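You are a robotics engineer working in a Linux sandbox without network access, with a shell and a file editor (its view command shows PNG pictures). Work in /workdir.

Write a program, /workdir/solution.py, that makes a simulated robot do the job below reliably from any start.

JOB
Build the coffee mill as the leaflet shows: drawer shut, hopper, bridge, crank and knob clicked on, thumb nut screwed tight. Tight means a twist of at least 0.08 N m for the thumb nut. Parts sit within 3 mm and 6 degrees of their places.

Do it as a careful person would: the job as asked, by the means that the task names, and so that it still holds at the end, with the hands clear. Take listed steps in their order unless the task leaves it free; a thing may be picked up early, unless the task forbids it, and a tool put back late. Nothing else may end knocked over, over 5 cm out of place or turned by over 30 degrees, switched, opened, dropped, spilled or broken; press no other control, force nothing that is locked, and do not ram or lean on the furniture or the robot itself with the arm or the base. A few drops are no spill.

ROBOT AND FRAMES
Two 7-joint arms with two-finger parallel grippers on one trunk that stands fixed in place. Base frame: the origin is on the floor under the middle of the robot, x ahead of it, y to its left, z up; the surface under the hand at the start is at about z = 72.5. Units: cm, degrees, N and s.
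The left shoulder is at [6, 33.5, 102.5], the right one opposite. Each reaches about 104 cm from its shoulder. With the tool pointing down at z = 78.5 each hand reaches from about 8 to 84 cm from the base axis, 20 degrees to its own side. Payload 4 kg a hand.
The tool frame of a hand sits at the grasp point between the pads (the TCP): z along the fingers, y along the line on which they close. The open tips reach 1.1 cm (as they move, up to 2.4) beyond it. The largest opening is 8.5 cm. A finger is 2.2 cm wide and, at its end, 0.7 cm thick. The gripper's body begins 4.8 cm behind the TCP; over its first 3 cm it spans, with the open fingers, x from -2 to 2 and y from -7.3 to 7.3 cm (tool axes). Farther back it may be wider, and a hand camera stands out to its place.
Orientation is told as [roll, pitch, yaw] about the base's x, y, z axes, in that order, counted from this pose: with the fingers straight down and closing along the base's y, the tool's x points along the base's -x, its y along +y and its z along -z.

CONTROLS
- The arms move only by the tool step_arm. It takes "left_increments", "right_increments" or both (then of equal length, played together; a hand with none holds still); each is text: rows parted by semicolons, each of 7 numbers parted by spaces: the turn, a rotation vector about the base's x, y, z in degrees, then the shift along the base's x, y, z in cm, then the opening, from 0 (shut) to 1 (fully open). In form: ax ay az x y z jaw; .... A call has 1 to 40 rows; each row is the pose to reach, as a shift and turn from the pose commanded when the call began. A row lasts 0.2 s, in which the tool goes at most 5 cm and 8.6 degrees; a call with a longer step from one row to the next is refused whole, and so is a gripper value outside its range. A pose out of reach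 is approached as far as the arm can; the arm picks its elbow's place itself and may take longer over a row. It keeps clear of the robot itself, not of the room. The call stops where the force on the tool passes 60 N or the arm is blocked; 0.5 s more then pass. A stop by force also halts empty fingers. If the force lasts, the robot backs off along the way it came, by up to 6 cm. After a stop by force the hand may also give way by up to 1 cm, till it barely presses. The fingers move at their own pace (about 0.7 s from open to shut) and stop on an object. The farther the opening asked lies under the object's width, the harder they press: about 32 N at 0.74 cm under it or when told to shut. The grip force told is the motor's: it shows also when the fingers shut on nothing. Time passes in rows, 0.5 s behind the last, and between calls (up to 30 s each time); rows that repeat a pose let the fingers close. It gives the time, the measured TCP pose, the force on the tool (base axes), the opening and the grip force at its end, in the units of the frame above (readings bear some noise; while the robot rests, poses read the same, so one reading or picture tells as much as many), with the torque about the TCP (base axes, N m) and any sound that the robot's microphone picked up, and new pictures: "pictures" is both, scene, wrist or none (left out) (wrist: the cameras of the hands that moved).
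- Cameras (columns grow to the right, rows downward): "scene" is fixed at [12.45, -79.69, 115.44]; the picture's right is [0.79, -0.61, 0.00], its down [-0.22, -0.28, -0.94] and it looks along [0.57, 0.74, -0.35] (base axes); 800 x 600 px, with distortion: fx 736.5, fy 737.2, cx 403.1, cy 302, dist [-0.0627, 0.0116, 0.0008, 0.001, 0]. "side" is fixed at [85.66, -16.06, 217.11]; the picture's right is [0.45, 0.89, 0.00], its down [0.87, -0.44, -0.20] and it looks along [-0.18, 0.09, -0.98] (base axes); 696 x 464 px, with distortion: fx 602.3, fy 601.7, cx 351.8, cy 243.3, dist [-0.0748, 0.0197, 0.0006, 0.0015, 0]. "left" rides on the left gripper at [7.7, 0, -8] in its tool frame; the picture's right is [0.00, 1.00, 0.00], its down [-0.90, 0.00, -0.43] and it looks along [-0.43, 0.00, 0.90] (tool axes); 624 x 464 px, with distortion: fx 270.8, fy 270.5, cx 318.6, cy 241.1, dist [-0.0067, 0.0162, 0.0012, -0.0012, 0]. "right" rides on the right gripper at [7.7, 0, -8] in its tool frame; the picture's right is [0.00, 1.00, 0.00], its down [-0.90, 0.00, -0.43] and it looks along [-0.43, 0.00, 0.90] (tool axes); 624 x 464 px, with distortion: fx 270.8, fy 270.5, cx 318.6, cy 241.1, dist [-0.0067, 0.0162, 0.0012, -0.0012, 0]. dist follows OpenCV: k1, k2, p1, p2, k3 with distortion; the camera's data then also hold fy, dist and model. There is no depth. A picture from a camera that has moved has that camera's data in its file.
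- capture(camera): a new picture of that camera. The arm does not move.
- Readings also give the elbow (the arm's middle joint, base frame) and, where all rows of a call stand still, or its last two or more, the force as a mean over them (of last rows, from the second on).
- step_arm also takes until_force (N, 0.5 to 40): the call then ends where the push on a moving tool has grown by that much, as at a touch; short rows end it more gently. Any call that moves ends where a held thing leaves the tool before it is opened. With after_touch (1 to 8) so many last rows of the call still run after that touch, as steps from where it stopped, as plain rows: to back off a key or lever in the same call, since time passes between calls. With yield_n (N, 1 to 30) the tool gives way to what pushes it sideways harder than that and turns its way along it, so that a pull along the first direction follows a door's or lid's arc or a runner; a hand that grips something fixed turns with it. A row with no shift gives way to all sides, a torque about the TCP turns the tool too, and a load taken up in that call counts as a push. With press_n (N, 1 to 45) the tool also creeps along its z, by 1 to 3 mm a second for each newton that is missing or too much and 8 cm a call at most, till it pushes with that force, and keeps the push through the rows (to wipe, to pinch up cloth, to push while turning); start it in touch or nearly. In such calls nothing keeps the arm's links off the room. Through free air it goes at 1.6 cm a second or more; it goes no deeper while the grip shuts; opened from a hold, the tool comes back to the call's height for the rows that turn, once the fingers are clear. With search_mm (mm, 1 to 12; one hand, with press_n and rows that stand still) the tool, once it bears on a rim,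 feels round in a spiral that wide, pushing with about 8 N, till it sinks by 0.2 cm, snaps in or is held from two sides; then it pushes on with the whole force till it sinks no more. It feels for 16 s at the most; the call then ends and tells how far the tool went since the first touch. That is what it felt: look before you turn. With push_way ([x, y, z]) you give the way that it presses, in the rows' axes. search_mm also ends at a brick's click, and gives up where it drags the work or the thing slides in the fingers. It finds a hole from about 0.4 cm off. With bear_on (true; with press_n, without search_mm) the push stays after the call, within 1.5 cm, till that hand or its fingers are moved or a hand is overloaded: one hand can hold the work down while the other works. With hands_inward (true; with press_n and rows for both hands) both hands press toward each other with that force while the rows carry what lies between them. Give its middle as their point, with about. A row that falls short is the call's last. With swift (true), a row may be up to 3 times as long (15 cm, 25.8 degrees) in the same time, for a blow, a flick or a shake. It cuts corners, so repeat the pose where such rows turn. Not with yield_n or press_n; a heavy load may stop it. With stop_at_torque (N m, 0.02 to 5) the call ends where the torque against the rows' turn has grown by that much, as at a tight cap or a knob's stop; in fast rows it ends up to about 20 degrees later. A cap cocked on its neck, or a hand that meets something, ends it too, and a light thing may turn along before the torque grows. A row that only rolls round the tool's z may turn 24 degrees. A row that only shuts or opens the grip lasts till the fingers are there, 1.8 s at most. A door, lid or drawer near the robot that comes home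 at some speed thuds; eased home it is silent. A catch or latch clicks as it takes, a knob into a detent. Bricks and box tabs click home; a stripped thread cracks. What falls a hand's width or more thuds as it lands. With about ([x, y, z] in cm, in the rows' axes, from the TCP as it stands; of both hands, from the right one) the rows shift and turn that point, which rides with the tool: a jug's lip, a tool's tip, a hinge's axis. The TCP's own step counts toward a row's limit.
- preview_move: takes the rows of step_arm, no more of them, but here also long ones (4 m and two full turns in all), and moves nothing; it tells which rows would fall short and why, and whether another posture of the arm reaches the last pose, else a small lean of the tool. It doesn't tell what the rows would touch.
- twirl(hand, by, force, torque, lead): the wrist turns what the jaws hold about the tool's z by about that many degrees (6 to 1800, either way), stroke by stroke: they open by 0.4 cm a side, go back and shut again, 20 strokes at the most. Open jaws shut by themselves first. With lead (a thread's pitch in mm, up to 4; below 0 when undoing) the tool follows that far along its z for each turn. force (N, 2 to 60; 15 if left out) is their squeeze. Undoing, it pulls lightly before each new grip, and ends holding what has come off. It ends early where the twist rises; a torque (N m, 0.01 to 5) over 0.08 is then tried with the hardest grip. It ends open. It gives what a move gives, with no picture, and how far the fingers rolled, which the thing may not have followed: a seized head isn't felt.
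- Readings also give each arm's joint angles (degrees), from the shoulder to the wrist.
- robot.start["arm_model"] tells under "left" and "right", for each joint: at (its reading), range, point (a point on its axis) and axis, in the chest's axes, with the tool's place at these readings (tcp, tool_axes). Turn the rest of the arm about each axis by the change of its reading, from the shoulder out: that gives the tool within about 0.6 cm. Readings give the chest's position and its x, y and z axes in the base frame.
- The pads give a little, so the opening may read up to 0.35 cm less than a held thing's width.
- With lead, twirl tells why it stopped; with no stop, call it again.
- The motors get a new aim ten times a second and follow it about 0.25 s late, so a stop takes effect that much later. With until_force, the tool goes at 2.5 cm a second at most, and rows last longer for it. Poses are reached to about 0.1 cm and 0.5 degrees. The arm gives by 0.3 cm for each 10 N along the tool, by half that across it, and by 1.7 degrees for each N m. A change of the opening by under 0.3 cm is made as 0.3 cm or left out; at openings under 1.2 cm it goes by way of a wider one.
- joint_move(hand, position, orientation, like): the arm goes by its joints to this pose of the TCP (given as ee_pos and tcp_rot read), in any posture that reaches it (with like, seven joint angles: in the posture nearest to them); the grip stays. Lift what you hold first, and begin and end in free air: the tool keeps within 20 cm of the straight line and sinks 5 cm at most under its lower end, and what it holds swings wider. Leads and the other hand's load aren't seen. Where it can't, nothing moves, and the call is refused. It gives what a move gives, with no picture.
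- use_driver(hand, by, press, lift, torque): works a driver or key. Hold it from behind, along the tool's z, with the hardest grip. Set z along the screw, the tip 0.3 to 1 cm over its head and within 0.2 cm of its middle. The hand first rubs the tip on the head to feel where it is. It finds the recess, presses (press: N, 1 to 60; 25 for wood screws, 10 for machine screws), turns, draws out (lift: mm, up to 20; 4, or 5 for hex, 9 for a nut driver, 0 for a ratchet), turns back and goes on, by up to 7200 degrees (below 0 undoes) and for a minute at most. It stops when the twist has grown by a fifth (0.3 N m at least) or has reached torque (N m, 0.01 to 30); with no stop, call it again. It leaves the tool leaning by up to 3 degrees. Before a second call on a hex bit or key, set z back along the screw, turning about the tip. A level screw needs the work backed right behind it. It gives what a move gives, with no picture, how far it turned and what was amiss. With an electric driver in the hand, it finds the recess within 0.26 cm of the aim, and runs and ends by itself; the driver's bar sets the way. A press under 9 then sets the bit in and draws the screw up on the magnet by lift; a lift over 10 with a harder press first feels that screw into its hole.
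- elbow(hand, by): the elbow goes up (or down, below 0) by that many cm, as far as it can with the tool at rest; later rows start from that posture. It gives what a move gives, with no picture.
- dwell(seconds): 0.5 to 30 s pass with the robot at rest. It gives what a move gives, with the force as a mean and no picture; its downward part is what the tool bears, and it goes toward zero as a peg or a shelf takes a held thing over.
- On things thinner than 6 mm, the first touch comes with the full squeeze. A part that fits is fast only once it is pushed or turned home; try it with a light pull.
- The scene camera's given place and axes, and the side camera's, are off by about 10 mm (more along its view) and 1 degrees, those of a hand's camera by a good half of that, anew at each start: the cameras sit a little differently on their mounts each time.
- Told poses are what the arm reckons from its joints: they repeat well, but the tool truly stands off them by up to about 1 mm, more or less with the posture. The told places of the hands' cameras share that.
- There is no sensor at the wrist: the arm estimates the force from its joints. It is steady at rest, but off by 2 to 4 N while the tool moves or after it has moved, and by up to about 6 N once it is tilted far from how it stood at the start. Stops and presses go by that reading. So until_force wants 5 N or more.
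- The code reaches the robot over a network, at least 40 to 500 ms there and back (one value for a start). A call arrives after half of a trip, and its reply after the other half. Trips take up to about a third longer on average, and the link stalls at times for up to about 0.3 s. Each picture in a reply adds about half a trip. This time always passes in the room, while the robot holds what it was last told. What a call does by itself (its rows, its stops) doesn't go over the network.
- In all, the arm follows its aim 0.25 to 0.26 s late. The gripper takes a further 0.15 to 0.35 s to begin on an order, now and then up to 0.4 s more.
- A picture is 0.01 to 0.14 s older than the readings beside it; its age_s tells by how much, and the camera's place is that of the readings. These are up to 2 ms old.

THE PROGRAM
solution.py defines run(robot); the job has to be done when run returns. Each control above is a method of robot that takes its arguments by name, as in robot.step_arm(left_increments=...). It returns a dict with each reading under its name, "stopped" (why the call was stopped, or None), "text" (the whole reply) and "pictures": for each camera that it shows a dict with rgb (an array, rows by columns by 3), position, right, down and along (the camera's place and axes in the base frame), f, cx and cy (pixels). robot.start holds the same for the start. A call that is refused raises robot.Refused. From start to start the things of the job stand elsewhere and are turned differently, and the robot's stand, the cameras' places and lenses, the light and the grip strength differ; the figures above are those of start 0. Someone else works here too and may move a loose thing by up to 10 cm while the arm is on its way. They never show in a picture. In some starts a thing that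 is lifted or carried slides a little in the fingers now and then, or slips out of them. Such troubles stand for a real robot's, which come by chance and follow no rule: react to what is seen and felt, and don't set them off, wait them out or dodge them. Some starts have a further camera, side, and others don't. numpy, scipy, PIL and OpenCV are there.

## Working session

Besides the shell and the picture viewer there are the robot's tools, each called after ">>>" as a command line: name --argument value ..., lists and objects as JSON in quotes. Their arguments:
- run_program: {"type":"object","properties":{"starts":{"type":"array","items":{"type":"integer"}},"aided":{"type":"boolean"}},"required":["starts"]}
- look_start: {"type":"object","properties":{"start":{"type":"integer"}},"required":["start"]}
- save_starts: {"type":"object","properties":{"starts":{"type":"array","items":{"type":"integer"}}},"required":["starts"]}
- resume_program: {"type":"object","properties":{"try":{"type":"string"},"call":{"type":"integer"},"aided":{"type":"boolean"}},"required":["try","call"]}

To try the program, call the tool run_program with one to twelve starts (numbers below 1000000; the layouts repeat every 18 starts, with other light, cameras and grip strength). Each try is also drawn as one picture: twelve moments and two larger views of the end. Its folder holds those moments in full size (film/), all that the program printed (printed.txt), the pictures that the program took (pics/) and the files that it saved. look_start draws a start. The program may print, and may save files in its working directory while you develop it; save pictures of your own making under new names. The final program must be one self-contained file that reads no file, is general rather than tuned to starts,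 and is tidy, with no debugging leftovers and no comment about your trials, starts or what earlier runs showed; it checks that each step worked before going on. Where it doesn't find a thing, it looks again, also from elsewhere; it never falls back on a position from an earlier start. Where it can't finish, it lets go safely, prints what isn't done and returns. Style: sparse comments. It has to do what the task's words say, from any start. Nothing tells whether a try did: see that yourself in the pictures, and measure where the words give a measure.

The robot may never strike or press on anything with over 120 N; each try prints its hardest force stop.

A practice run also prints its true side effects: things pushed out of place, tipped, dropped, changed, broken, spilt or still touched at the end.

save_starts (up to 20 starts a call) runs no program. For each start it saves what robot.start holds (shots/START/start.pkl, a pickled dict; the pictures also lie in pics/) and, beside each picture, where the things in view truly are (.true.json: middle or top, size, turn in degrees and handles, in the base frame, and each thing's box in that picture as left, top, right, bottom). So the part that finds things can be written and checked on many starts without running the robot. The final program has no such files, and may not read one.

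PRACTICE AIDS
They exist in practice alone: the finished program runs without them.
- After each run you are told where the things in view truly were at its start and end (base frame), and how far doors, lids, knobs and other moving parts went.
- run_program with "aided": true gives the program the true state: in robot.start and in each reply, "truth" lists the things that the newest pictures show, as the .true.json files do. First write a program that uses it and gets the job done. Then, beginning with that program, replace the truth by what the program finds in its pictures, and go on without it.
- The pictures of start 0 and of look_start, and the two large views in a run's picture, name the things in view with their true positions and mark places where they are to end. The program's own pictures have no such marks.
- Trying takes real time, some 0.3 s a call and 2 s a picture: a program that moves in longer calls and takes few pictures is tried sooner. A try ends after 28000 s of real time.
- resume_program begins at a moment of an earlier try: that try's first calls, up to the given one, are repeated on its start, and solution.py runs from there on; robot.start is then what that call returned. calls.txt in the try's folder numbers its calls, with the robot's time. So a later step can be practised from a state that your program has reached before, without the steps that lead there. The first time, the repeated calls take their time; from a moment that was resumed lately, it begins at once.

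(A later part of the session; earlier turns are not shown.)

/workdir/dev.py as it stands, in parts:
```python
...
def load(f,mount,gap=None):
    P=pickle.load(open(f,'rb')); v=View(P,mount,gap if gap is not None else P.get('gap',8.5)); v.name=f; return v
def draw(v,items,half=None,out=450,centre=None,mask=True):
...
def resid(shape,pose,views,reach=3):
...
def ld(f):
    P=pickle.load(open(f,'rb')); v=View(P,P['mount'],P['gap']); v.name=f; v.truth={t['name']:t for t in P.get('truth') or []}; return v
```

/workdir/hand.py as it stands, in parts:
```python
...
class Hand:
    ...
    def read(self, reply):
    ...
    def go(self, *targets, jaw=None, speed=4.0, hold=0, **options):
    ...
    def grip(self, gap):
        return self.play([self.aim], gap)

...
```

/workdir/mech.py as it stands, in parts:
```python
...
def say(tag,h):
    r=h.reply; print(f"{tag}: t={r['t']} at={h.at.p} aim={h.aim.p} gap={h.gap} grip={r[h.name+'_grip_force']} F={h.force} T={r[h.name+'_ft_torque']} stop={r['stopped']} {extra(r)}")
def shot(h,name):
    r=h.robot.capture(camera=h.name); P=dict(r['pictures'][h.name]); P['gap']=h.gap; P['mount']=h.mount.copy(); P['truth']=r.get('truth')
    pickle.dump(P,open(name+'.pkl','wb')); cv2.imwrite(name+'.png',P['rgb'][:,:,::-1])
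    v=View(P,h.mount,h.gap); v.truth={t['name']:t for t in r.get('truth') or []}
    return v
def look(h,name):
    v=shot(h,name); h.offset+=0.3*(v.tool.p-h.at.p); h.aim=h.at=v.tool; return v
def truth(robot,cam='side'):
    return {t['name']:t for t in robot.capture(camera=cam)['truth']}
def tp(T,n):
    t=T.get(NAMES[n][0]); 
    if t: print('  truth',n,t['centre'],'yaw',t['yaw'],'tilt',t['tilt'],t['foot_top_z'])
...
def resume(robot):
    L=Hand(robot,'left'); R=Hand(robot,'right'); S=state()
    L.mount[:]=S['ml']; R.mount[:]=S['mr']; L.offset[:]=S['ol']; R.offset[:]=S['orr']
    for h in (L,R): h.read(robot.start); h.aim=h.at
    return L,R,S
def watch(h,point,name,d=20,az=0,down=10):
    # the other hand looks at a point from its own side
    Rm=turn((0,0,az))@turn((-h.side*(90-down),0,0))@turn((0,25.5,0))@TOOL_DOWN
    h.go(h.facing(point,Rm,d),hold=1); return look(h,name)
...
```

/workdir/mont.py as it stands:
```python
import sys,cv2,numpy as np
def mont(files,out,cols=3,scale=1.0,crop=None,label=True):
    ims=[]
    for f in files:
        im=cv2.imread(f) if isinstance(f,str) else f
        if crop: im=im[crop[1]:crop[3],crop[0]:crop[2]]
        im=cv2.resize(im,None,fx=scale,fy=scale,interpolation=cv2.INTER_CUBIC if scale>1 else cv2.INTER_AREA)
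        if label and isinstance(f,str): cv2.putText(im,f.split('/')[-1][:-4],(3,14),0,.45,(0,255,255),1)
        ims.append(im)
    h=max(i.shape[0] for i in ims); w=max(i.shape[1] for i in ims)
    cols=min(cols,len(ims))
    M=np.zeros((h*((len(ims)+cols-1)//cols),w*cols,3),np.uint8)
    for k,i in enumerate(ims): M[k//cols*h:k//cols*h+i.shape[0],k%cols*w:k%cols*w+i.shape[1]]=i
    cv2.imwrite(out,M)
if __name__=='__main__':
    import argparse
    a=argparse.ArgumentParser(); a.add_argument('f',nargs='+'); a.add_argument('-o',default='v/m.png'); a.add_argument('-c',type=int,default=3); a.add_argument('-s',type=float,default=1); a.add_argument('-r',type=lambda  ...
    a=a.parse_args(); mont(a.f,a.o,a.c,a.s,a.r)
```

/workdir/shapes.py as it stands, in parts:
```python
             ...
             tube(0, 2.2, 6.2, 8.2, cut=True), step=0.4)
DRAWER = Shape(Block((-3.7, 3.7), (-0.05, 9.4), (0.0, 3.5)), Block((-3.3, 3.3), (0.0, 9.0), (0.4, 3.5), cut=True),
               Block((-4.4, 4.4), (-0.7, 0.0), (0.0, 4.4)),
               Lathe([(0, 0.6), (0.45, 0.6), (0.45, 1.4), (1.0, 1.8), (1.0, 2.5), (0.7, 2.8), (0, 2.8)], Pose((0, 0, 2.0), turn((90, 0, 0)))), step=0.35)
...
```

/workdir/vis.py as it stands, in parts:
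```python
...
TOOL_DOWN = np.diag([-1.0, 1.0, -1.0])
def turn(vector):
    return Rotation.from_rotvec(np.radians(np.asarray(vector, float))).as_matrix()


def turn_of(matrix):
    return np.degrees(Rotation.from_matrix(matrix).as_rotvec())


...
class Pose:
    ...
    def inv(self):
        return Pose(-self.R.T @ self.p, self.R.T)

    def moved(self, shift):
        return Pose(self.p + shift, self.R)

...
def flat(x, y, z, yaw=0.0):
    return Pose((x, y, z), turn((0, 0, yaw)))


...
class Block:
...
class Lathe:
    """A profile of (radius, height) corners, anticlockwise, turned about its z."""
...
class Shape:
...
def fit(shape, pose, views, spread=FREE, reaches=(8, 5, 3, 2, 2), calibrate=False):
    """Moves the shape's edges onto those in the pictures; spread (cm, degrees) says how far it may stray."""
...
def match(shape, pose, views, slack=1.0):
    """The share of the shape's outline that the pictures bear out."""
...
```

View /workdir/start0/pics/000_scene.png

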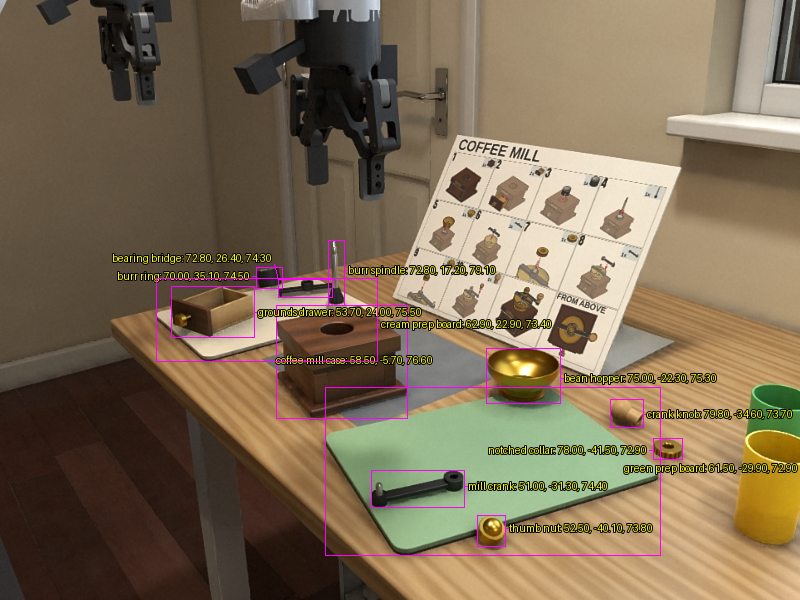

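```bash
cd /workdir; ls runs runs/009_start27 runs/009_start27/* | head -80; tail -15 runs/009_start27/calls.txt | cut -c1-200; cat runs/009_start27/printed.txt | tail -30; python3 -c "
import pickle
S=pickle.load(open('state.pkl','rb'))
for k,v in S.items():
    if k=='T':
        for n,t in v.items(): print(n,t)
    else: print(k,v if not hasattr(v,'p') else (v.p,v.R))
"; ls v | head -50
```

```text
runs/009_start27/calls.txt
runs/009_start27/case_0.pkl
runs/009_start27/case_0.png
runs/009_start27/case_1.pkl
runs/009_start27/case_1.png
runs/009_start27/drawer_0.pkl
runs/009_start27/drawer_0.png
runs/009_start27/drawer_1.pkl
runs/009_start27/drawer_1.png
runs/009_start27/drawer_2.pkl
runs/009_start27/drawer_2.png
runs/009_start27/dside.pkl
runs/009_start27/dside.png
runs/009_start27/film.png
runs/009_start27/hand0.pkl
runs/009_start27/hand0.png
runs/009_start27/hand1.pkl
runs/009_start27/hand1.png
runs/009_start27/hand2.pkl
runs/009_start27/hand2.png
runs/009_start27/hold0.pkl
runs/009_start27/hold0.png
runs/009_start27/hold1.pkl
runs/009_start27/hold1.png
runs/009_start27/printed.txt
runs/009_start27/solution.py
runs/009_start27/tool0.pkl
runs/009_start27/tool0.png
runs/009_start27/tool1.pkl
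runs/009_start27/tool1.png

runs:
002_start4
003_start4
004_start7
006_start27
007_start22
008_start27
009_start27

runs/009_start27:
calls.txt
case_0.pkl
case_0.png
case_1.pkl
case_1.png
drawer_0.pkl
drawer_0.png
drawer_1.pkl
drawer_1.png
drawer_2.pkl
drawer_2.png
dside.pkl
dside.png
film
film.png
hand0.pkl
hand0.png
hand1.pkl
hand1.png
hand2.pkl
hand2.png
hold0.pkl
hold0.png
hold1.pkl
hold1.png
pics
printed.txt
solution.py
tool0.pkl
tool0.png
tool1.pkl
tool1.png

runs/009_start27/film:
00_0s.png
01_11s.png
02_16s.png
03_30s.png
04_42s.png
53 88.8 s step_arm
54 88.9 s capture
55 89.1 s capture
56 91.0 s step_arm
57 91.1 s capture
58 93.0 s step_arm
59 95.2 s step_arm
60 99.0 s step_arm
61 100.7 s step_arm
62 100.9 s capture
63 102.8 s step_arm
64 102.9 s capture
65 105.0 s step_arm
66 105.1 s capture
67 109.4 s step_arm
[58.04 -3.93 72.39] -90.09966541684082
  fit drawer 0.45 [49.14 16.51 73.38] tilt 0.0 yaw -122.1
down: t=99.0 at=[50.54 15.71 75.93] aim=[50.5  15.66 76.08] gap=8.51 grip=0.1 F=[-0.7  0.6  0. ] T=[-0.08, -0.21, -0.08] stop=None 
grip: t=100.7 at=[50.5  15.66 76.02] aim=[50.5  15.66 76.08] gap=7.39 grip=34.1 F=[-1.1  0.7  0.6] T=[-0.16, -0.15, -0.02] stop=None 
lift: t=102.8 at=[50.49 15.69 86.01] aim=[50.5  15.66 86.03] gap=7.39 grip=34.3 F=[-0.8  0.2 -0.1] T=[0.01, -0.16, 0.01] stop=None 
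inhand [0.05 1.46 2.73] [-0.13  0.23 -0.05] 0.44554346641236336
coffee mill case {'name': 'coffee mill case', 'centre': [56.7, -8.1, 76.6], 'size': [13.2, 12.6, 8.2], 'yaw': 13.0, 'tilt': 0, 'foot_top_z': [72.5, 80.7]}
grounds drawer {'name': 'grounds drawer', 'centre': [51.9, 14.8, 75.5], 'size': [8.8, 12.2, 4.4], 'yaw': -122.0, 'tilt': 0, 'foot_top_z': [73.3, 77.7]}
burr ring {'name': 'burr ring', 'centre': [60.3, 29.0, 74.5], 'size': [4.2, 4.2, 3.0], 'yaw': 34.0, 'tilt': 17, 'foot_top_z': [72.2, 76.8]}
burr spindle {'name': 'burr spindle', 'centre': [69.7, 8.6, 79.1], 'size': [2.7, 2.7, 11.1], 'yaw': -103.0, 'tilt': 0, 'foot_top_z': [73.5, 84.6]}
notched collar {'name': 'notched collar', 'centre': [61.8, -36.2, 73.7], 'size': [3.0, 2.9, 0.8], 'yaw': -138.0, 'tilt': 0, 'foot_top_z': [73.3, 74.1]}
bean hopper {'name': 'bean hopper', 'centre': [70.5, -27.6, 75.3], 'size': [9.0, 9.0, 4.0], 'yaw': -172.0, 'tilt': 0, 'foot_top_z': [73.3, 77.3]}
bearing bridge {'name': 'bearing bridge', 'centre': [73.7, 18.4, 74.3], 'size': [10.0, 2.1, 2.1], 'yaw': -146.0, 'tilt': 0, 'foot_top_z': [73.3, 75.4]}
mill crank {'name': 'mill crank', 'centre': [70.3, -39.7, 74.4], 'size': [9.6, 1.9, 2.2], 'yaw': -167.0, 'tilt': 0, 'foot_top_z': [73.3, 75.5]}
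thumb nut {'name': 'thumb nut', 'centre': [41.4, -28.3, 73.4], 'size': [2.5, 2.5, 1.8], 'yaw': -29.0, 'tilt': 0, 'foot_top_z': [72.5, 74.3]}
crank knob {'name': 'crank knob', 'centre': [49.2, -29.3, 74.5], 'size': [2.8, 2.8, 3.5], 'yaw': -46.0, 'tilt': 78, 'foot_top_z': [72.3, 76.6]}
cream prep board {'name': 'cream prep board', 'centre': [61.2, 16.2, 73.4], 'size': [22.0, 30.0, 1.8], 'yaw': -103.0, 'tilt': 0, 'foot_top_z': [72.5, 74.3]}
green prep board {'name': 'green prep board', 'centre': [59.7, -31.5, 72.9], 'size': [22.0, 30.0, 0.8], 'yaw': -77.0, 'tilt': 0, 'foot_top_z': [72.5, 73.3]}
coffee mill leaflet {'name': 'coffee mill leaflet', 'centre': [90.9, 0.0, 85.8], 'size': [42.0, 19.3, 26.5], 'yaw': -93.0, 'tilt': 0, 'foot_top_z': [72.5, 99.0]}
ml [ 0.7092256  -0.58841314  1.06917638 -0.39908259  0.3555512   0.02321495]
mr [ 0.07227109  0.15535194 -1.3798346  -0.01023025  0.21158774 -0.26416582]
cl (array([56.74667095, -8.30568061, 72.42606711]), array([[ 9.72721224e-01, -2.31977199e-01,  4.05689081e-06],
       [ 2.31977199e-01,  9.72721224e-01, -4.75255783e-06],
       [-2.84373874e-06,  5.56402004e-06,  1.00000000e+00]]))
cr (array([56.84322629, -8.43975594, 72.36321882]), array([[ 9.71028531e-01, -2.38963580e-01,  7.70898149e-06],
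       [ 2.38963580e-01,  9.71028531e-01, -1.86276931e-06],
       [-7.04050694e-06,  3.65096797e-06,  1.00000000e+00]]))
ol [-0.00802909  0.04745927  0.03179227]
orr [ 0.0837195   0.0005145  -0.01775388]
case (array([58.03657075, -3.92763489, 72.38957781]), array([[-1.73948886e-03,  9.99998487e-01,  2.31432603e-06],
       [-9.99998485e-01, -1.73948873e-03, -5.65316950e-05],
       [-5.65275837e-05, -2.41265878e-06,  9.99999998e-01]]))
inh (array([0. , 1.6, 2.7]), array([[ 2.22044605e-16,  1.00000000e+00,  0.00000000e+00],
       [ 1.00000000e+00, -2.22044605e-16,  0.00000000e+00],
       [ 0.00000000e+00,  0.00000000e+00, -1.00000000e+00]]))
a.png
b.png
m.png
m2.png
m3.png
scene0.png
scene1.png
scene2.png
side.png
```

```bash
cd /workdir; ls runs/002_start4 runs/003_start4 runs/004_start7 | head -60; python3 mont.py runs/009_start27/dside.png runs/009_start27/hold1.png runs/009_start27/hand1.png runs/009_start27/hand2.png -c 2
```

```text
runs/002_start4:
pics

runs/003_start4:
calls.txt
film
film.png
pics
printed.txt
solution.py

runs/004_start7:
bridge_0.pkl
bridge_0.png
bridge_1.pkl
bridge_1.png
calls.txt
case_0.pkl
case_0.png
case_1.pkl
case_1.png
case_2.pkl
case_2.png
collar_0.pkl
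collar_0.png
collar_1.pkl
collar_1.png
crank_0.pkl
crank_0.png
crank_1.pkl
crank_1.png
drawer_0.pkl
drawer_0.png
drawer_1.pkl
drawer_1.png
film
film.png
hopper_0.pkl
hopper_0.png
hopper_1.pkl
hopper_1.png
knob_0.pkl
knob_0.png
knob_1.pkl
knob_1.png
nut_0.pkl
nut_0.png
nut_1.pkl
nut_1.png
pics
printed.txt
ring_0.pkl
ring_0.png
ring_1.pkl
ring_1.png
solution.py
spindle_0.pkl
spindle_0.png
spindle_1.pkl
spindle_1.png
```

View /workdir/v/m.png

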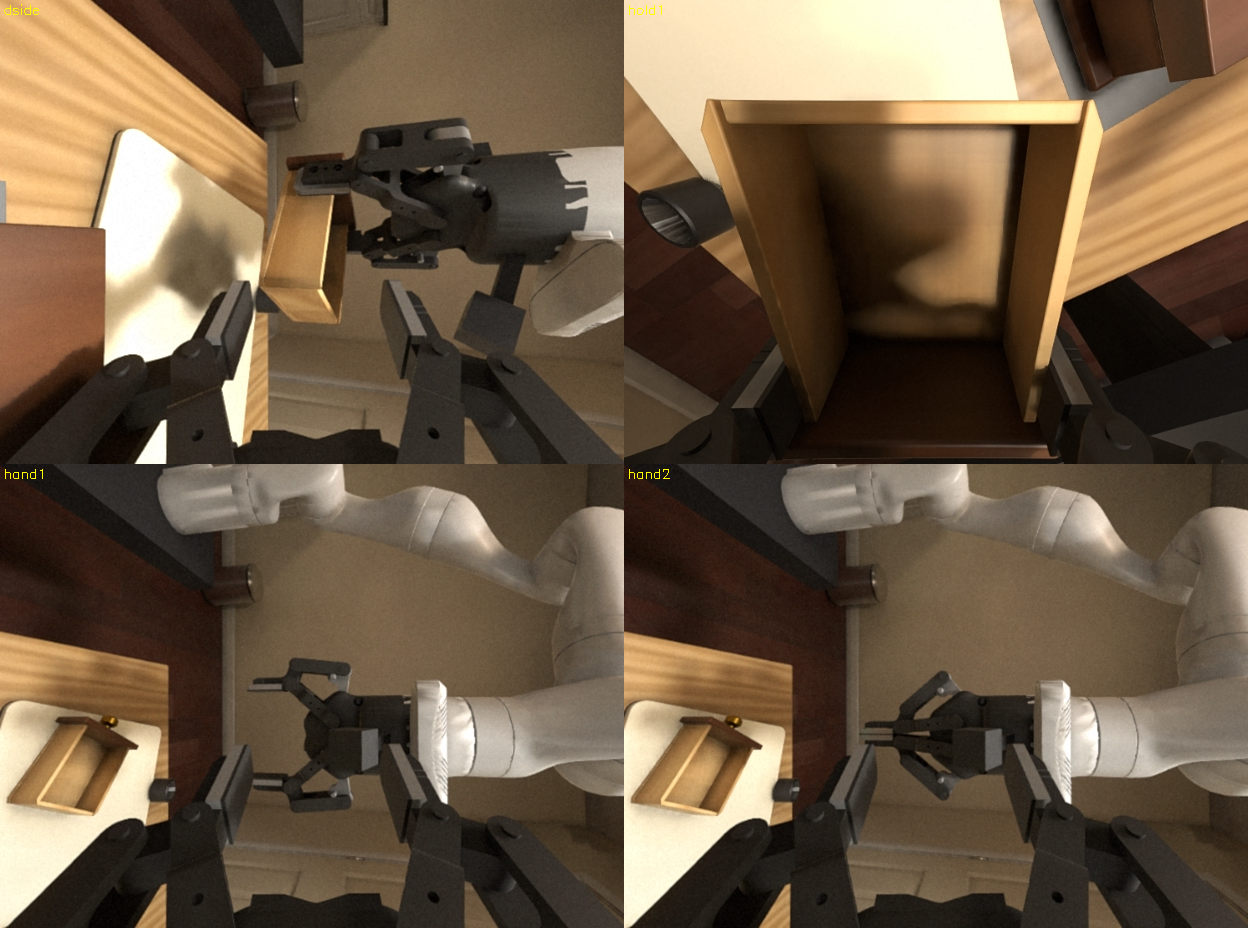

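```bash
cd /workdir; python3 - <<'E'
import re
s=open('shapes.py').read()
i=s.index('DRAWER ='); j=s.index('RING =')
s=s[:i]+'''DRAWER = Shape(Block((-3.75, 3.75), (-0.05, 9.0), (0.0, 3.7)), Block((-3.35, 3.35), (0.0, 9.0), (0.4, 3.7), cut=True),
               Block((-3.45, 3.45), (9.0, 9.4), (0.2, 3.5)), Block((-4.4, 4.4), (-0.8, 0.0), (0.0, 4.4)),
               Lathe([(0, 0.7), (0.45, 0.7), (0.45, 1.4), (1.0, 1.8), (1.0, 2.5), (0.7, 2.9), (0, 2.9)], Pose((0, 0, 2.2), turn((90, 0, 0)))), step=0.35)
'''+s[j:]
open('shapes.py','w').write(s)
E
cat > t6.py <<'E'
from dev import *
from shapes import *
import pickle
S=pickle.load(open('state.pkl','rb'))
d='runs/009_start27/'
V=[ld(d+f'drawer_{k}.pkl') for k in range(3)]+[ld(d+'hold0.pkl')]
p=fit(DRAWER,flat(49.14,16.51,73.3,-122),V,(1,1,.05,.02,.02,3))
print(p.p,p.yaw,match(DRAWER,p,V)); resid(DRAWER,p,V)
v=ld(d+'hold1.pkl'); q=fit(DRAWER,v.tool@S['inh'].inv(),[v],(.3,.3,.3,2,2,2)); print((q.inv()@v.tool).p)
w=ld(d+'dside.pkl'); q2=fit(DRAWER,q,[w],(.3,.3,.3,.1,.1,.1)); print(q.p,q2.p)
mont([draw(x,[(DRAWER,p)],out=500) for x in V]+[draw(v,[(DRAWER,q)],out=500),draw(w,[(DRAWER,q2)],out=500)],'v/m.png',3)
E
python3 t6.py
```

```text
[49.175 16.538 73.357] -121.87969642679384 0.44446015276051165
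3 84 clear 0.74 pt [-3.57  9.    3.7 ] move [-0.    -0.    -0.174] rms 0.22
5 48 clear 0.86 pt [3.75 1.52 0.  ] move [-0.004 -0.    -0.049] rms 0.22
6 92 clear 0.71 pt [-3.75  0.47  3.7 ] move [-0.085  0.     0.027] rms 0.17
7 91 clear 0.66 pt [3.75 0.12 3.7 ] move [ 0.013  0.    -0.026] rms 0.19
9 14 clear 0.33 pt [-3.75  9.    0.17] move [-0.005  0.004  0.   ] rms 0.33
11 28 clear 0.54 pt [3.75 9.   0.17] move [0.018 0.01  0.   ] rms 0.19
100 55 clear 0.43 pt [-3.17  0.    0.4 ] move [ 0.     0.018 -0.025] rms 0.27
101 57 clear 0.09 pt [-3.17  0.    3.7 ] move [ 0.    -0.014  0.011] rms 0.45
102 36 clear 0.44 pt [-3.17  9.    0.4 ] move [-0.    -0.004 -0.018] rms 0.26
103 76 clear 0.82 pt [-3.17  9.    3.7 ] move [-0.    -0.001 -0.175] rms 0.22
104 100 clear 0.50 pt [-3.35  1.21  0.4 ] move [-0.084 -0.    -0.037] rms 0.23
105 51 clear 0.37 pt [3.35 0.17 0.4 ] move [0.005 0.    0.001] rms 0.09
106 94 clear 0.59 pt [-3.35  0.17  3.7 ] move [-0.074  0.     0.04 ] rms 0.24
107 93 clear 0.83 pt [3.35 0.17 3.7 ] move [ 0.016  0.    -0.016] rms 0.24
108 27 clear 0.66 pt [-3.35  0.    0.58] move [-0.041  0.001  0.   ] rms 0.31
109 22 clear 0.64 pt [-3.35  9.    0.58] move [-0.09  -0.025 -0.   ] rms 0.24
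110 19 clear 0.34 pt [3.35 0.   3.52] move [0.015 0.01  0.   ] rms 0.21
200 17 clear 0.72 pt [-3.28  9.    0.2 ] move [0.    0.013 0.001] rms 0.19
201 80 clear 0.80 pt [-3.28  9.    3.5 ] move [0.    0.    0.008] rms 0.21
202 20 clear 0.94 pt [-3.28  9.4   0.2 ] move [ 0.     0.036 -0.004] rms 0.13
203 80 clear 0.70 pt [-3.28  9.4   3.5 ] move [-0.    -0.    -0.004] rms 0.15
208 9 clear 0.79 pt [-3.45  9.    0.38] move [-0.    -0.002 -0.   ] rms 0.32
209 9 clear 0.34 pt [-3.45  9.4   0.38] move [-0.054  0.034  0.   ] rms 0.20
211 19 clear 0.96 pt [3.45 9.4  3.32] move [-0.036  0.026  0.   ] rms 0.24
300 23 clear 0.22 pt [-4.22 -0.8   0.  ] move [-0.    -0.068 -0.013] rms 0.49
301 95 clear 0.78 pt [-4.22 -0.8   4.4 ] move [ 0.     0.035 -0.01 ] rms 0.30
303 95 clear 0.53 pt [-4.22  0.    4.4 ] move [-0.    -0.096 -0.065] rms 0.25
308 13 clear 0.89 pt [-4.4  -0.8   0.17] move [-0.025 -0.063 -0.   ] rms 0.12
309 18 clear 0.88 pt [-4.4   0.    2.88] move [-0.105 -0.021 -0.   ] rms 0.25
310 26 clear 0.93 pt [ 4.4  -0.8   0.17] move [ 0.018 -0.024  0.   ] rms 0.18
311 20 clear 0.74 pt [4.4  0.   0.17] move [ 0.088 -0.125  0.   ] rms 0.43
404 21 clear 0.36 pt [ 1.  -1.8  2.2] move [ 0.005  0.001 -0.   ] rms 0.24
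405 8 clear 0.66 pt [-0.97 -1.98  2.46] move [-0.017  0.     0.005] rms 0.38
408 21 clear 0.49 pt [ 0.7 -2.9  2.2] move [-0.02   0.069 -0.   ] rms 0.38
[-0.242  1.465  2.671]
[49.164 16.325 83.34 ] [49.326 16.431 83.32 ]
```

View /workdir/v/m.png

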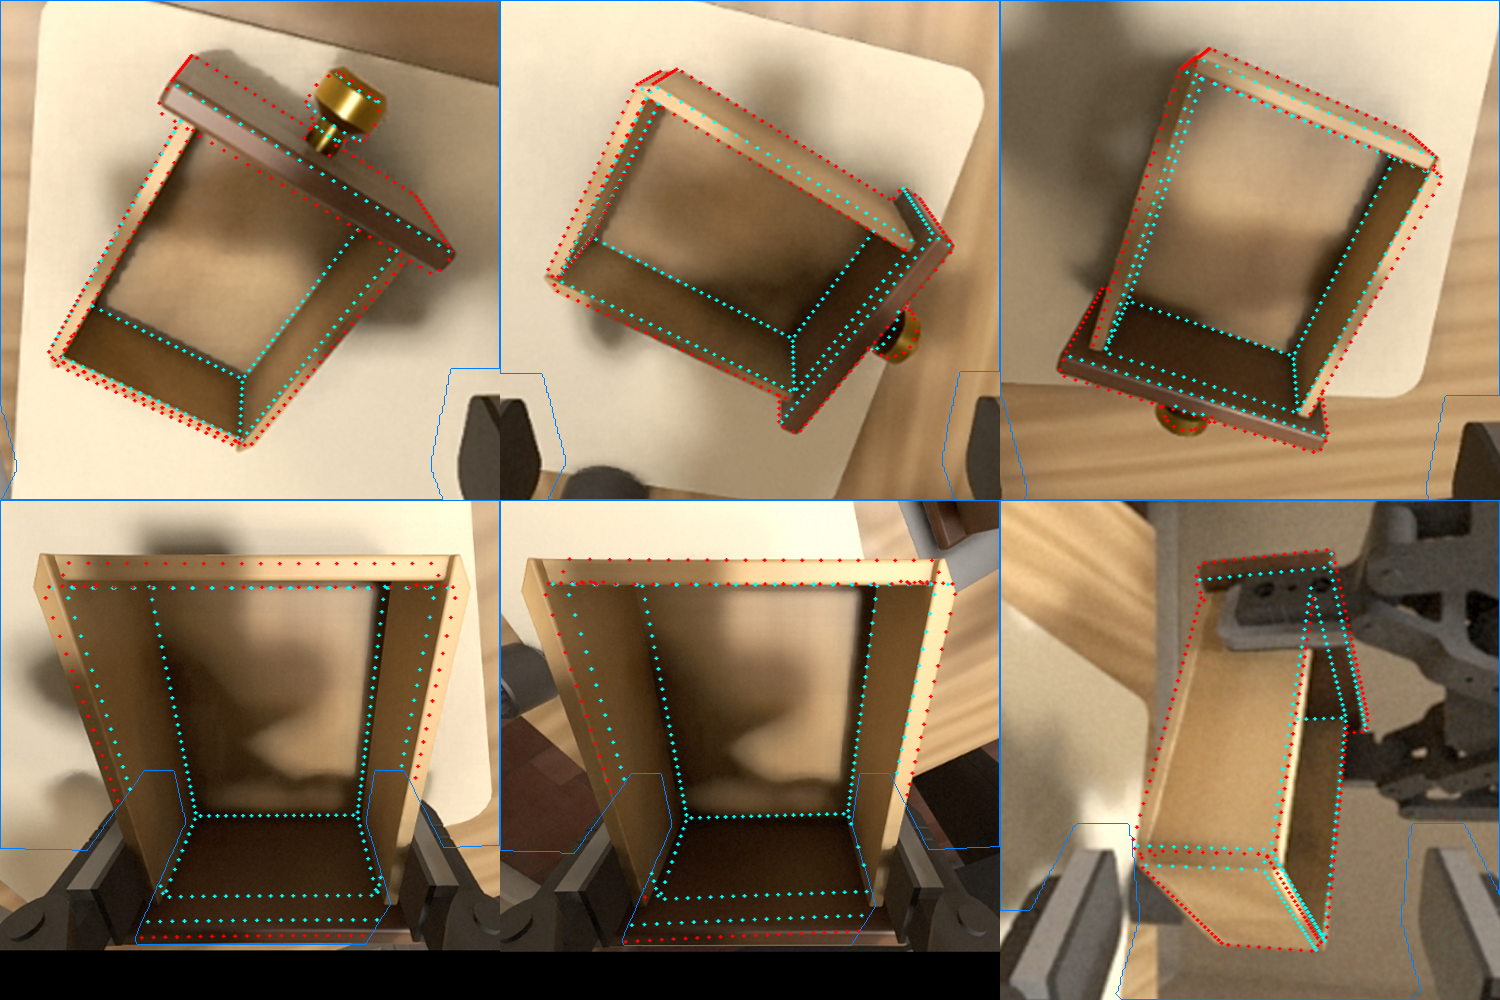

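```bash
cd /workdir; python3 - <<'E'
s=open('shapes.py').read()
i=s.index('DRAWER ='); j=s.index('RING =')
s=s[:i]+'''DRAWER = Shape(Block((-3.8, 3.8), (-0.1, 9.1), (0.0, 3.7)), Block((-3.4, 3.4), (-0.05, 9.0), (0.38, 3.7), cut=True),
               Block((-3.4, 3.4), (8.9, 9.5), (3.5, 3.7), cut=True),
               Block((-3.45, 3.45), (9.0, 9.42), (0.2, 3.5)), Block((-4.42, 4.42), (-0.8, -0.05), (0.0, 4.37)),
               Lathe([(0, 0.7), (0.45, 0.7), (0.45, 1.4), (1.0, 1.8), (1.0, 2.5), (0.7, 2.85), (0, 2.85)], Pose((0, 0, 2.2), turn((90, 0, 0)))), step=0.35)
'''+s[j:]
open('shapes.py','w').write(s)
E
python3 t6.py | tail -3
cat > solution.py <<'E'
import sys; sys.path.insert(0,'/workdir')
from mech import *
def run(robot):
    L,R,S=resume(robot); T=S['T']; case=S['case']; case.p[2]=72.5
    v=look(L,'hold'); inh=S['inh']
    p=fit(DRAWER,v.tool@inh.inv(),[v],(.1,.1,.1,1,1,1)); inh=p.inv()@v.tool; print('inhand',inh.p,turn_of(inh.R@S['inh'].R.T),match(DRAWER,p,[v]))
    at=lambda y,z=1.12: case@Pose((0,y,z))@inh
    L.go(at(-17.5,10.5)); L.go(at(-17.5),speed=2,hold=1); say('front',L); look(L,'front')
    watch(R,case@(0,-6,4),'w0',24,down=25)
    for y in (-15.5,-14.5,-13,-11.5,-10.2):
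        L.go(at(y),speed=0.5,until_force=7); say(f'in {y}',L)
        if y in (-15.5,-13): shot(R,f'w{y}'); shot(L,f'l{y}')
    shot(R,'w1'); tp(truth(robot,'right'),'case')
    L.grip(8.5); shot(R,'w2')
    L.go(L.aim.moved((0,0,5)),speed=2); say('up',L); shot(R,'w3')
    push=lambda y,z: case@Pose((0,y-2.85-1.1,z),turn((0,0,270))@TOOL_DOWN)
    L.go(push(-12,8.8)); L.grip(0); L.go(push(-12,4.4),speed=2); shot(R,'w4')
    for y in (-8,-6.5,-5.9,-5.6,-5.3,-5.0):
        L.go(push(y,4.4),speed=0.5,until_force=12); say(f'push {y}',L); shot(R,f'p{y}'); Tn=truth(robot,'right'); tp(Tn,'case'); tp(Tn,'drawer')
    L.go(push(-7,4.4),push(-7,14),speed=2); say('clear',L); shot(R,'w5')
    L.go(L.aim,jaw=8.5)
E
```

```text
508 19 clear 0.31 pt [ 0.7  -2.85  2.2 ] move [-0.01   0.036 -0.   ] rms 0.41
[-0.16   1.472  2.626]
[49.184 16.375 83.389] [49.34  16.378 83.305]
```

>>> resume_program --try "009_start27" --call 67 --aided true

```text
start 27: the program ran to its end; ended at 146 s after 46 calls; force stops 0; side effects: none; picture: runs/010_start27/film.png
truly, at the start (base frame, cm): coffee mill case middle [56.7, -8.1, 76.6], turned 13.0 degrees; grounds drawer middle [51.9, 14.8, 75.5], turned -122.0 degrees; burr ring middle [60.3, 29.0, 74.5], turned 34.0 degrees; burr spindle middle [69.7, 8.6, 79.1], turned -103.0 degrees; notched collar middle [61.8, -36.2, 73.7], turned -138.0 degrees; bean hopper middle [70.5, -27.6, 75.3], turned -172.0 degrees; bearing bridge middle [73.7, 18.4, 74.3], turned -146.0 degrees; mill crank middle [70.3, -39.7, 74.4], turned -167.0 degrees; thumb nut middle [41.4, -28.3, 73.4], turned -29.0 degrees; crank knob middle [49.2, -29.3, 74.5], turned -46.0 degrees; cream prep board middle [61.2, 16.2, 73.4], turned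 -103.0 degrees; green prep board middle [59.7, -31.5, 72.9], turned -77.0 degrees; coffee mill leaflet middle [90.9, 0.0, 85.8], turned -93.0 degrees
truly, at the end (base frame, cm): coffee mill case middle [58.3, -4.1, 76.6], turned -90.0 degrees; grounds drawer middle [49.5, 9.9, 75.5], turned -114.0 degrees; burr ring middle [60.3, 29.0, 74.5], turned 34.0 degrees; burr spindle middle [69.7, 8.6, 79.1], turned -103.0 degrees; notched collar middle [61.8, -36.2, 73.7], turned -138.0 degrees; bean hopper middle [70.5, -27.6, 75.3], turned -172.0 degrees; bearing bridge middle [73.7, 18.4, 74.3], turned -146.0 degrees; mill crank middle [70.3, -39.7, 74.4], turned -167.0 degrees; thumb nut middle [41.4, -28.3, 73.4], turned -29.0 degrees; crank knob middle [49.2, -29.3, 74.5], turned -46.0 degrees; green prep board middle [59.7, -31.5, 72.9], turned -77.0 degrees; cream prep board middle [61.2, 16.2, 73.4], turned -103.0 degrees; coffee mill leaflet middle [90.9, 0.0, 85.8], turned -93.0 degrees
 grip=0.0 F=[-0.4  0.6  0.2] T=[-0.2, -0.07, -0.01] stop=None 
in -14.5: t=120.6 at=[44.98 -3.71 76.32] aim=[45.01 -3.73 76.29] gap=7.39 grip=0.1 F=[-1.4  1.1  0.4] T=[-0.33, -0.16, 0.11] stop=None 
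in -13: t=122.1 at=[46.52 -3.71 76.27] aim=[46.51 -3.74 76.29] gap=7.39 grip=0.1 F=[-1.8  0.6 -0.6] T=[-0.14, -0.24, 0.16] stop=None 
in -11.5: t=123.7 at=[48.02 -3.67 76.31] aim=[48.01 -3.74 76.29] gap=7.39 grip=0.0 F=[-0.3  1.2 -0.2] T=[-0.19, -0.05, 0.07] stop=None 
in -10.2: t=124.9 at=[49.26 -3.73 76.31] aim=[49.31 -3.74 76.29] gap=7.39 grip=0.0 F=[-2.   0.5  0.2] T=[-0.17, -0.37, 0.09] stop=None 
  truth case [58.3, -4.1, 76.6] yaw -90.0 tilt 0 [72.5, 80.7]
up: t=127.8 at=[49.25 -3.74 81.28] aim=[49.31 -3.74 81.29] gap=8.51 grip=0.0 F=[-1.6  0.2  0.2] T=[-0.17, -0.3, -0.04] stop=None 
push -8: t=134.9 at=[46.15 -3.88 76.89] aim=[46.09 -3.91 76.9 ] gap=0.0 grip=28.0 F=[-1.4  0.3  0.2] T=[-0.18, -0.17, 0.01] stop=None 
  truth case [58.3, -4.1, 76.6] yaw -90.0 tilt 0 [72.5, 80.7]
  truth drawer [49.5, 9.9, 75.5] yaw -114.0 tilt 0 [73.3, 77.7]
push -6.5: t=136.5 at=[47.56 -3.85 76.88] aim=[47.59 -3.91 76.9 ] gap=0.0 grip=27.9 F=[-1.8  0.9  0.3] T=[-0.12, -0.38, 0.2] stop=None 
  truth case [58.3, -4.1, 76.6] yaw -90.0 tilt 0 [72.5, 80.7]
  truth drawer [49.5, 9.9, 75.5] yaw -114.0 tilt 0 [73.3, 77.7]
push -5.9: t=137.9 at=[48.15 -3.86 76.95] aim=[48.19 -3.91 76.9 ] gap=0.0 grip=28.5 F=[-0.8  0.6  0.1] T=[-0.22, -0.3, 0.28] stop=None 
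  truth case [58.3, -4.1, 76.6] yaw -90.0 tilt 0 [72.5, 80.7]
  truth drawer [49.5, 9.9, 75.5] yaw -114.0 tilt 0 [73.3, 77.7]
push -5.6: t=139.1 at=[48.44 -3.91 76.9 ] aim=[48.49 -3.91 76.9 ] gap=0.0 grip=28.1 F=[-0.8  0.6  0.5] T=[-0.16, -0.33, 0.05] stop=None 
  truth case [58.3, -4.1, 76.6] yaw -90.0 tilt 0 [72.5, 80.7]
  truth drawer [49.5, 9.9, 75.5] yaw -114.0 tilt 0 [73.3, 77.7]
push -5.3: t=140.3 at=[48.79 -3.91 76.94] aim=[48.79 -3.91 76.9 ] gap=0.0 grip=27.4 F=[-0.9 -0.4 -0.9] T=[0.0, -0.29, 0.1] stop=None 
  truth case [58.3, -4.1, 76.6] yaw -90.0 tilt 0 [72.5, 80.7]
  truth drawer [49.5, 9.9, 75.5] yaw -114.0 tilt 0 [73.3, 77.7]
push -5.0: t=141.4 at=[49.1  -3.94 76.92] aim=[49.09 -3.91 76.9 ] gap=0.0 grip=28.4 F=[-0.6  0.2 -0.1] T=[-0.1, -0.15, 0.17] stop=None 
  truth case [58.3, -4.1, 76.6] yaw -90.0 tilt 0 [72.5, 80.7]
  truth drawer [49.5, 9.9, 75.5] yaw -114.0 tilt 0 [73.3, 77.7]
clear: t=143.7 at=[47.04 -3.86 86.56] aim=[47.09 -3.91 86.5 ] gap=0.0 grip=28.5 F=[-1.1  0.5 -1.5] T=[-0.1, -0.18, -0.08] stop=None
```

```bash
cd /workdir; sed -i 's/    for h in (L,R): h.read(robot.start); h.aim=h.at/    for h in (L,R):\n        h.read(robot.start); h.aim=h.at\n        h.jaw=0 if robot.start[h.name+"_grip_force"]>5 else h.gap/' mech.py; grep -A6 'def resume' mech.py
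```

```text
def resume(robot):
    L=Hand(robot,'left'); R=Hand(robot,'right'); S=state()
    L.mount[:]=S['ml']; R.mount[:]=S['mr']; L.offset[:]=S['ol']; R.offset[:]=S['orr']
    for h in (L,R):
        h.read(robot.start); h.aim=h.at
        h.jaw=0 if robot.start[h.name+"_grip_force"]>5 else h.gap
    return L,R,S
```

>>> resume_program --try "009_start27" --call 67 --aided true

```text
start 27: the program ran to its end; ended at 146 s after 46 calls; force stops 0; side effects: none; picture: runs/011_start27/film.png
truly, at the start (base frame, cm): coffee mill case middle [56.7, -8.1, 76.6], turned 13.0 degrees; grounds drawer middle [51.9, 14.8, 75.5], turned -122.0 degrees; burr ring middle [60.3, 29.0, 74.5], turned 34.0 degrees; burr spindle middle [69.7, 8.6, 79.1], turned -103.0 degrees; notched collar middle [61.8, -36.2, 73.7], turned -138.0 degrees; bean hopper middle [70.5, -27.6, 75.3], turned -172.0 degrees; bearing bridge middle [73.7, 18.4, 74.3], turned -146.0 degrees; mill crank middle [70.3, -39.7, 74.4], turned -167.0 degrees; thumb nut middle [41.4, -28.3, 73.4], turned -29.0 degrees; crank knob middle [49.2, -29.3, 74.5], turned -46.0 degrees; cream prep board middle [61.2, 16.2, 73.4], turned -103.0 degrees; green prep board middle [59.7, -31.5, 72.9], turned -77.0 degrees; coffee mill leaflet middle [90.9, 0.0, 85.8], turned -93.0 degrees
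truly, at the end (base frame, cm): coffee mill case middle [66.5, -4.1, 76.6], turned -93.0 degrees; grounds drawer middle [54.2, -4.5, 75.2], turned -97.0 degrees; burr ring middle [60.3, 29.0, 74.5], turned 34.0 degrees; burr spindle middle [69.7, 8.6, 79.1], turned -103.0 degrees; notched collar middle [61.8, -36.2, 73.7], turned -138.0 degrees; bean hopper middle [70.5, -27.6, 75.3], turned -172.0 degrees; bearing bridge middle [73.7, 18.4, 74.3], turned -146.0 degrees; mill crank middle [70.3, -39.7, 74.4], turned -167.0 degrees; thumb nut middle [41.4, -28.3, 73.4], turned -29.0 degrees; crank knob middle [49.2, -29.3, 74.5], turned -46.0 degrees; green prep board middle [59.7, -31.5, 72.9], turned -77.0 degrees; cream prep board middle [61.2, 16.2, 73.4], turned -103.0 degrees; coffee mill leaflet middle [90.9, 0.0, 85.8], turned -93.0 degrees
left hand): the force on the tool changed by as much as was asked; the commanded pose now lies on the row's line, as far along as the tool got
in -10.2: t=125.4 at=[46.98 -3.76 76.35] aim=[46.98 -3.76 76.35] gap=7.39 grip=34.5 F=[-0.9  0.6 -0.6] T=[-0.13, -0.04, 0.06] stop=stopped in row 3 (left hand): the force on the tool changed by as much as was asked; the commanded pose now lies on the row's line, as far along as the tool got stopped in row 3 (left hand): the force on the tool changed by as much as was asked; the commanded pose now lies on the row's line, as far along as the tool got
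  truth case [60.9, -4.1, 76.6] yaw -90.0 tilt 0 [72.5, 80.7]
up: t=128.4 at=[46.93 -3.68 81.31] aim=[46.98 -3.76 81.35] gap=8.48 grip=0.1 F=[-1.   1.  -1.2] T=[-0.11, -0.14, 0.0] stop=None 
push -8: t=135.1 at=[45.78 -3.93 77.  ] aim=[46.09 -3.91 76.9 ] gap=0.0 grip=25.3 F=[-5.8  1.3  4.1] T=[-0.21, -0.11, 0.13] stop=None 
  truth case [63.5, -3.9, 76.6] yaw -92.0 tilt 0 [72.5, 80.7]
  truth drawer [51.3, -4.3, 76.4] yaw -92.0 tilt 31 [71.3, 81.5]
push -6.5: t=136.8 at=[47.26 -3.95 76.96] aim=[47.59 -3.91 76.9 ] gap=0.0 grip=25.0 F=[-6.2  1.1  4.3] T=[-0.34, -0.16, 0.08] stop=None 
  truth case [65.0, -3.9, 76.6] yaw -92.0 tilt 0 [72.5, 80.7]
  truth drawer [52.8, -4.3, 76.4] yaw -92.0 tilt 32 [71.3, 81.5]
push -5.9: t=138.2 at=[47.9  -3.99 76.96] aim=[48.19 -3.91 76.9 ] gap=0.0 grip=25.0 F=[-4.6  0.6  2.7] T=[-0.26, -0.29, 0.11] stop=None 
  truth case [65.6, -4.0, 76.6] yaw -92.0 tilt 0 [72.5, 80.7]
  truth drawer [53.5, -4.3, 76.4] yaw -92.0 tilt 32 [71.3, 81.5]
push -5.6: t=139.4 at=[48.23 -3.93 76.98] aim=[48.49 -3.91 76.9 ] gap=0.0 grip=25.2 F=[-5.6  0.5  2.7] T=[-0.1, -0.14, 0.22] stop=None 
  truth case [65.9, -4.0, 76.6] yaw -93.0 tilt 0 [72.5, 80.7]
  truth drawer [53.8, -4.3, 76.4] yaw -93.0 tilt 32 [71.3, 81.5]
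push -5.3: t=140.6 at=[48.41 -3.96 76.96] aim=[48.79 -3.91 76.9 ] gap=0.0 grip=25.2 F=[-7.   1.   3.4] T=[-0.27, 0.0, -0.02] stop=None 
  truth case [66.1, -4.1, 76.7] yaw -93.0 tilt 1 [72.5, 80.8]
  truth drawer [54.0, -4.3, 76.5] yaw -93.0 tilt 33 [71.3, 81.6]
push -5.0: t=141.8 at=[48.81 -3.95 76.96] aim=[49.09 -3.91 76.9 ] gap=0.0 grip=25.1 F=[-7.   1.8  3.1] T=[-0.22, -0.33, -0.1] stop=None 
  truth case [66.5, -4.1, 76.6] yaw -93.0 tilt 0 [72.5, 80.7]
  truth drawer [54.3, -4.3, 76.4] yaw -93.0 tilt 32 [71.3, 81.5]
clear: t=144.0 at=[47.07 -3.87 86.5 ] aim=[47.09 -3.91 86.5 ] gap=0.0 grip=28.7 F=[-0.8  0.2 -1.2] T=[-0.08, -0.03, 0.01] stop=None
```

```bash
cd /workdir; cut -c1-170 runs/011_start27/printed.txt | head -12; cd runs/011_start27; python3 ../../mont.py w0.png w-15.5.png w-13.png front.png l-15.5.png l-13.png -o ../../v/m.png
```

```text
inhand [-0.17  1.48  2.68] [ 0.29  0.05 -0.18] 0.4273667973831353
front: t=113.3 at=[42.   -3.77 76.28] aim=[42.01 -3.73 76.3 ] gap=7.39 grip=34.5 F=[-1.4  0.4 -2. ] T=[0.1, -0.13, 0.12] stop=None 
in -15.5: t=119.6 at=[44.04 -3.66 76.29] aim=[44.01 -3.74 76.3 ] gap=7.39 grip=34.0 F=[-0.9  0.1 -0.9] T=[-0.04, 0.0, 0.02] stop=None 
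in -14.5: t=121.0 at=[44.79 -3.74 76.25] aim=[45.01 -3.74 76.3 ] gap=7.39 grip=35.2 F=[-5.5 -0.7  1.4] T=[0.06, -0.1, -0.05] stop=None 
in -13: t=122.5 at=[46.25 -3.79 76.27] aim=[46.51 -3.74 76.3 ] gap=7.39 grip=34.8 F=[-4.9 -0.2  0.1] T=[-0.14, -0.1, 0.01] stop=None 
in -11.5: t=124.1 at=[46.59 -3.72 76.29] aim=[46.59 -3.72 76.29] gap=7.39 grip=34.7 F=[ 0.1  0.9 -0.5] T=[-0.28, -0.11, 0.0] stop=stopped in row 3 (left hand): the force 
in -10.2: t=125.4 at=[46.98 -3.76 76.35] aim=[46.98 -3.76 76.35] gap=7.39 grip=34.5 F=[-0.9  0.6 -0.6] T=[-0.13, -0.04, 0.06] stop=stopped in row 3 (left hand): the force
  truth case [60.9, -4.1, 76.6] yaw -90.0 tilt 0 [72.5, 80.7]
up: t=128.4 at=[46.93 -3.68 81.31] aim=[46.98 -3.76 81.35] gap=8.48 grip=0.1 F=[-1.   1.  -1.2] T=[-0.11, -0.14, 0.0] stop=None 
push -8: t=135.1 at=[45.78 -3.93 77.  ] aim=[46.09 -3.91 76.9 ] gap=0.0 grip=25.3 F=[-5.8  1.3  4.1] T=[-0.21, -0.11, 0.13] stop=None 
  truth case [63.5, -3.9, 76.6] yaw -92.0 tilt 0 [72.5, 80.7]
  truth drawer [51.3, -4.3, 76.4] yaw -92.0 tilt 31 [71.3, 81.5]
```

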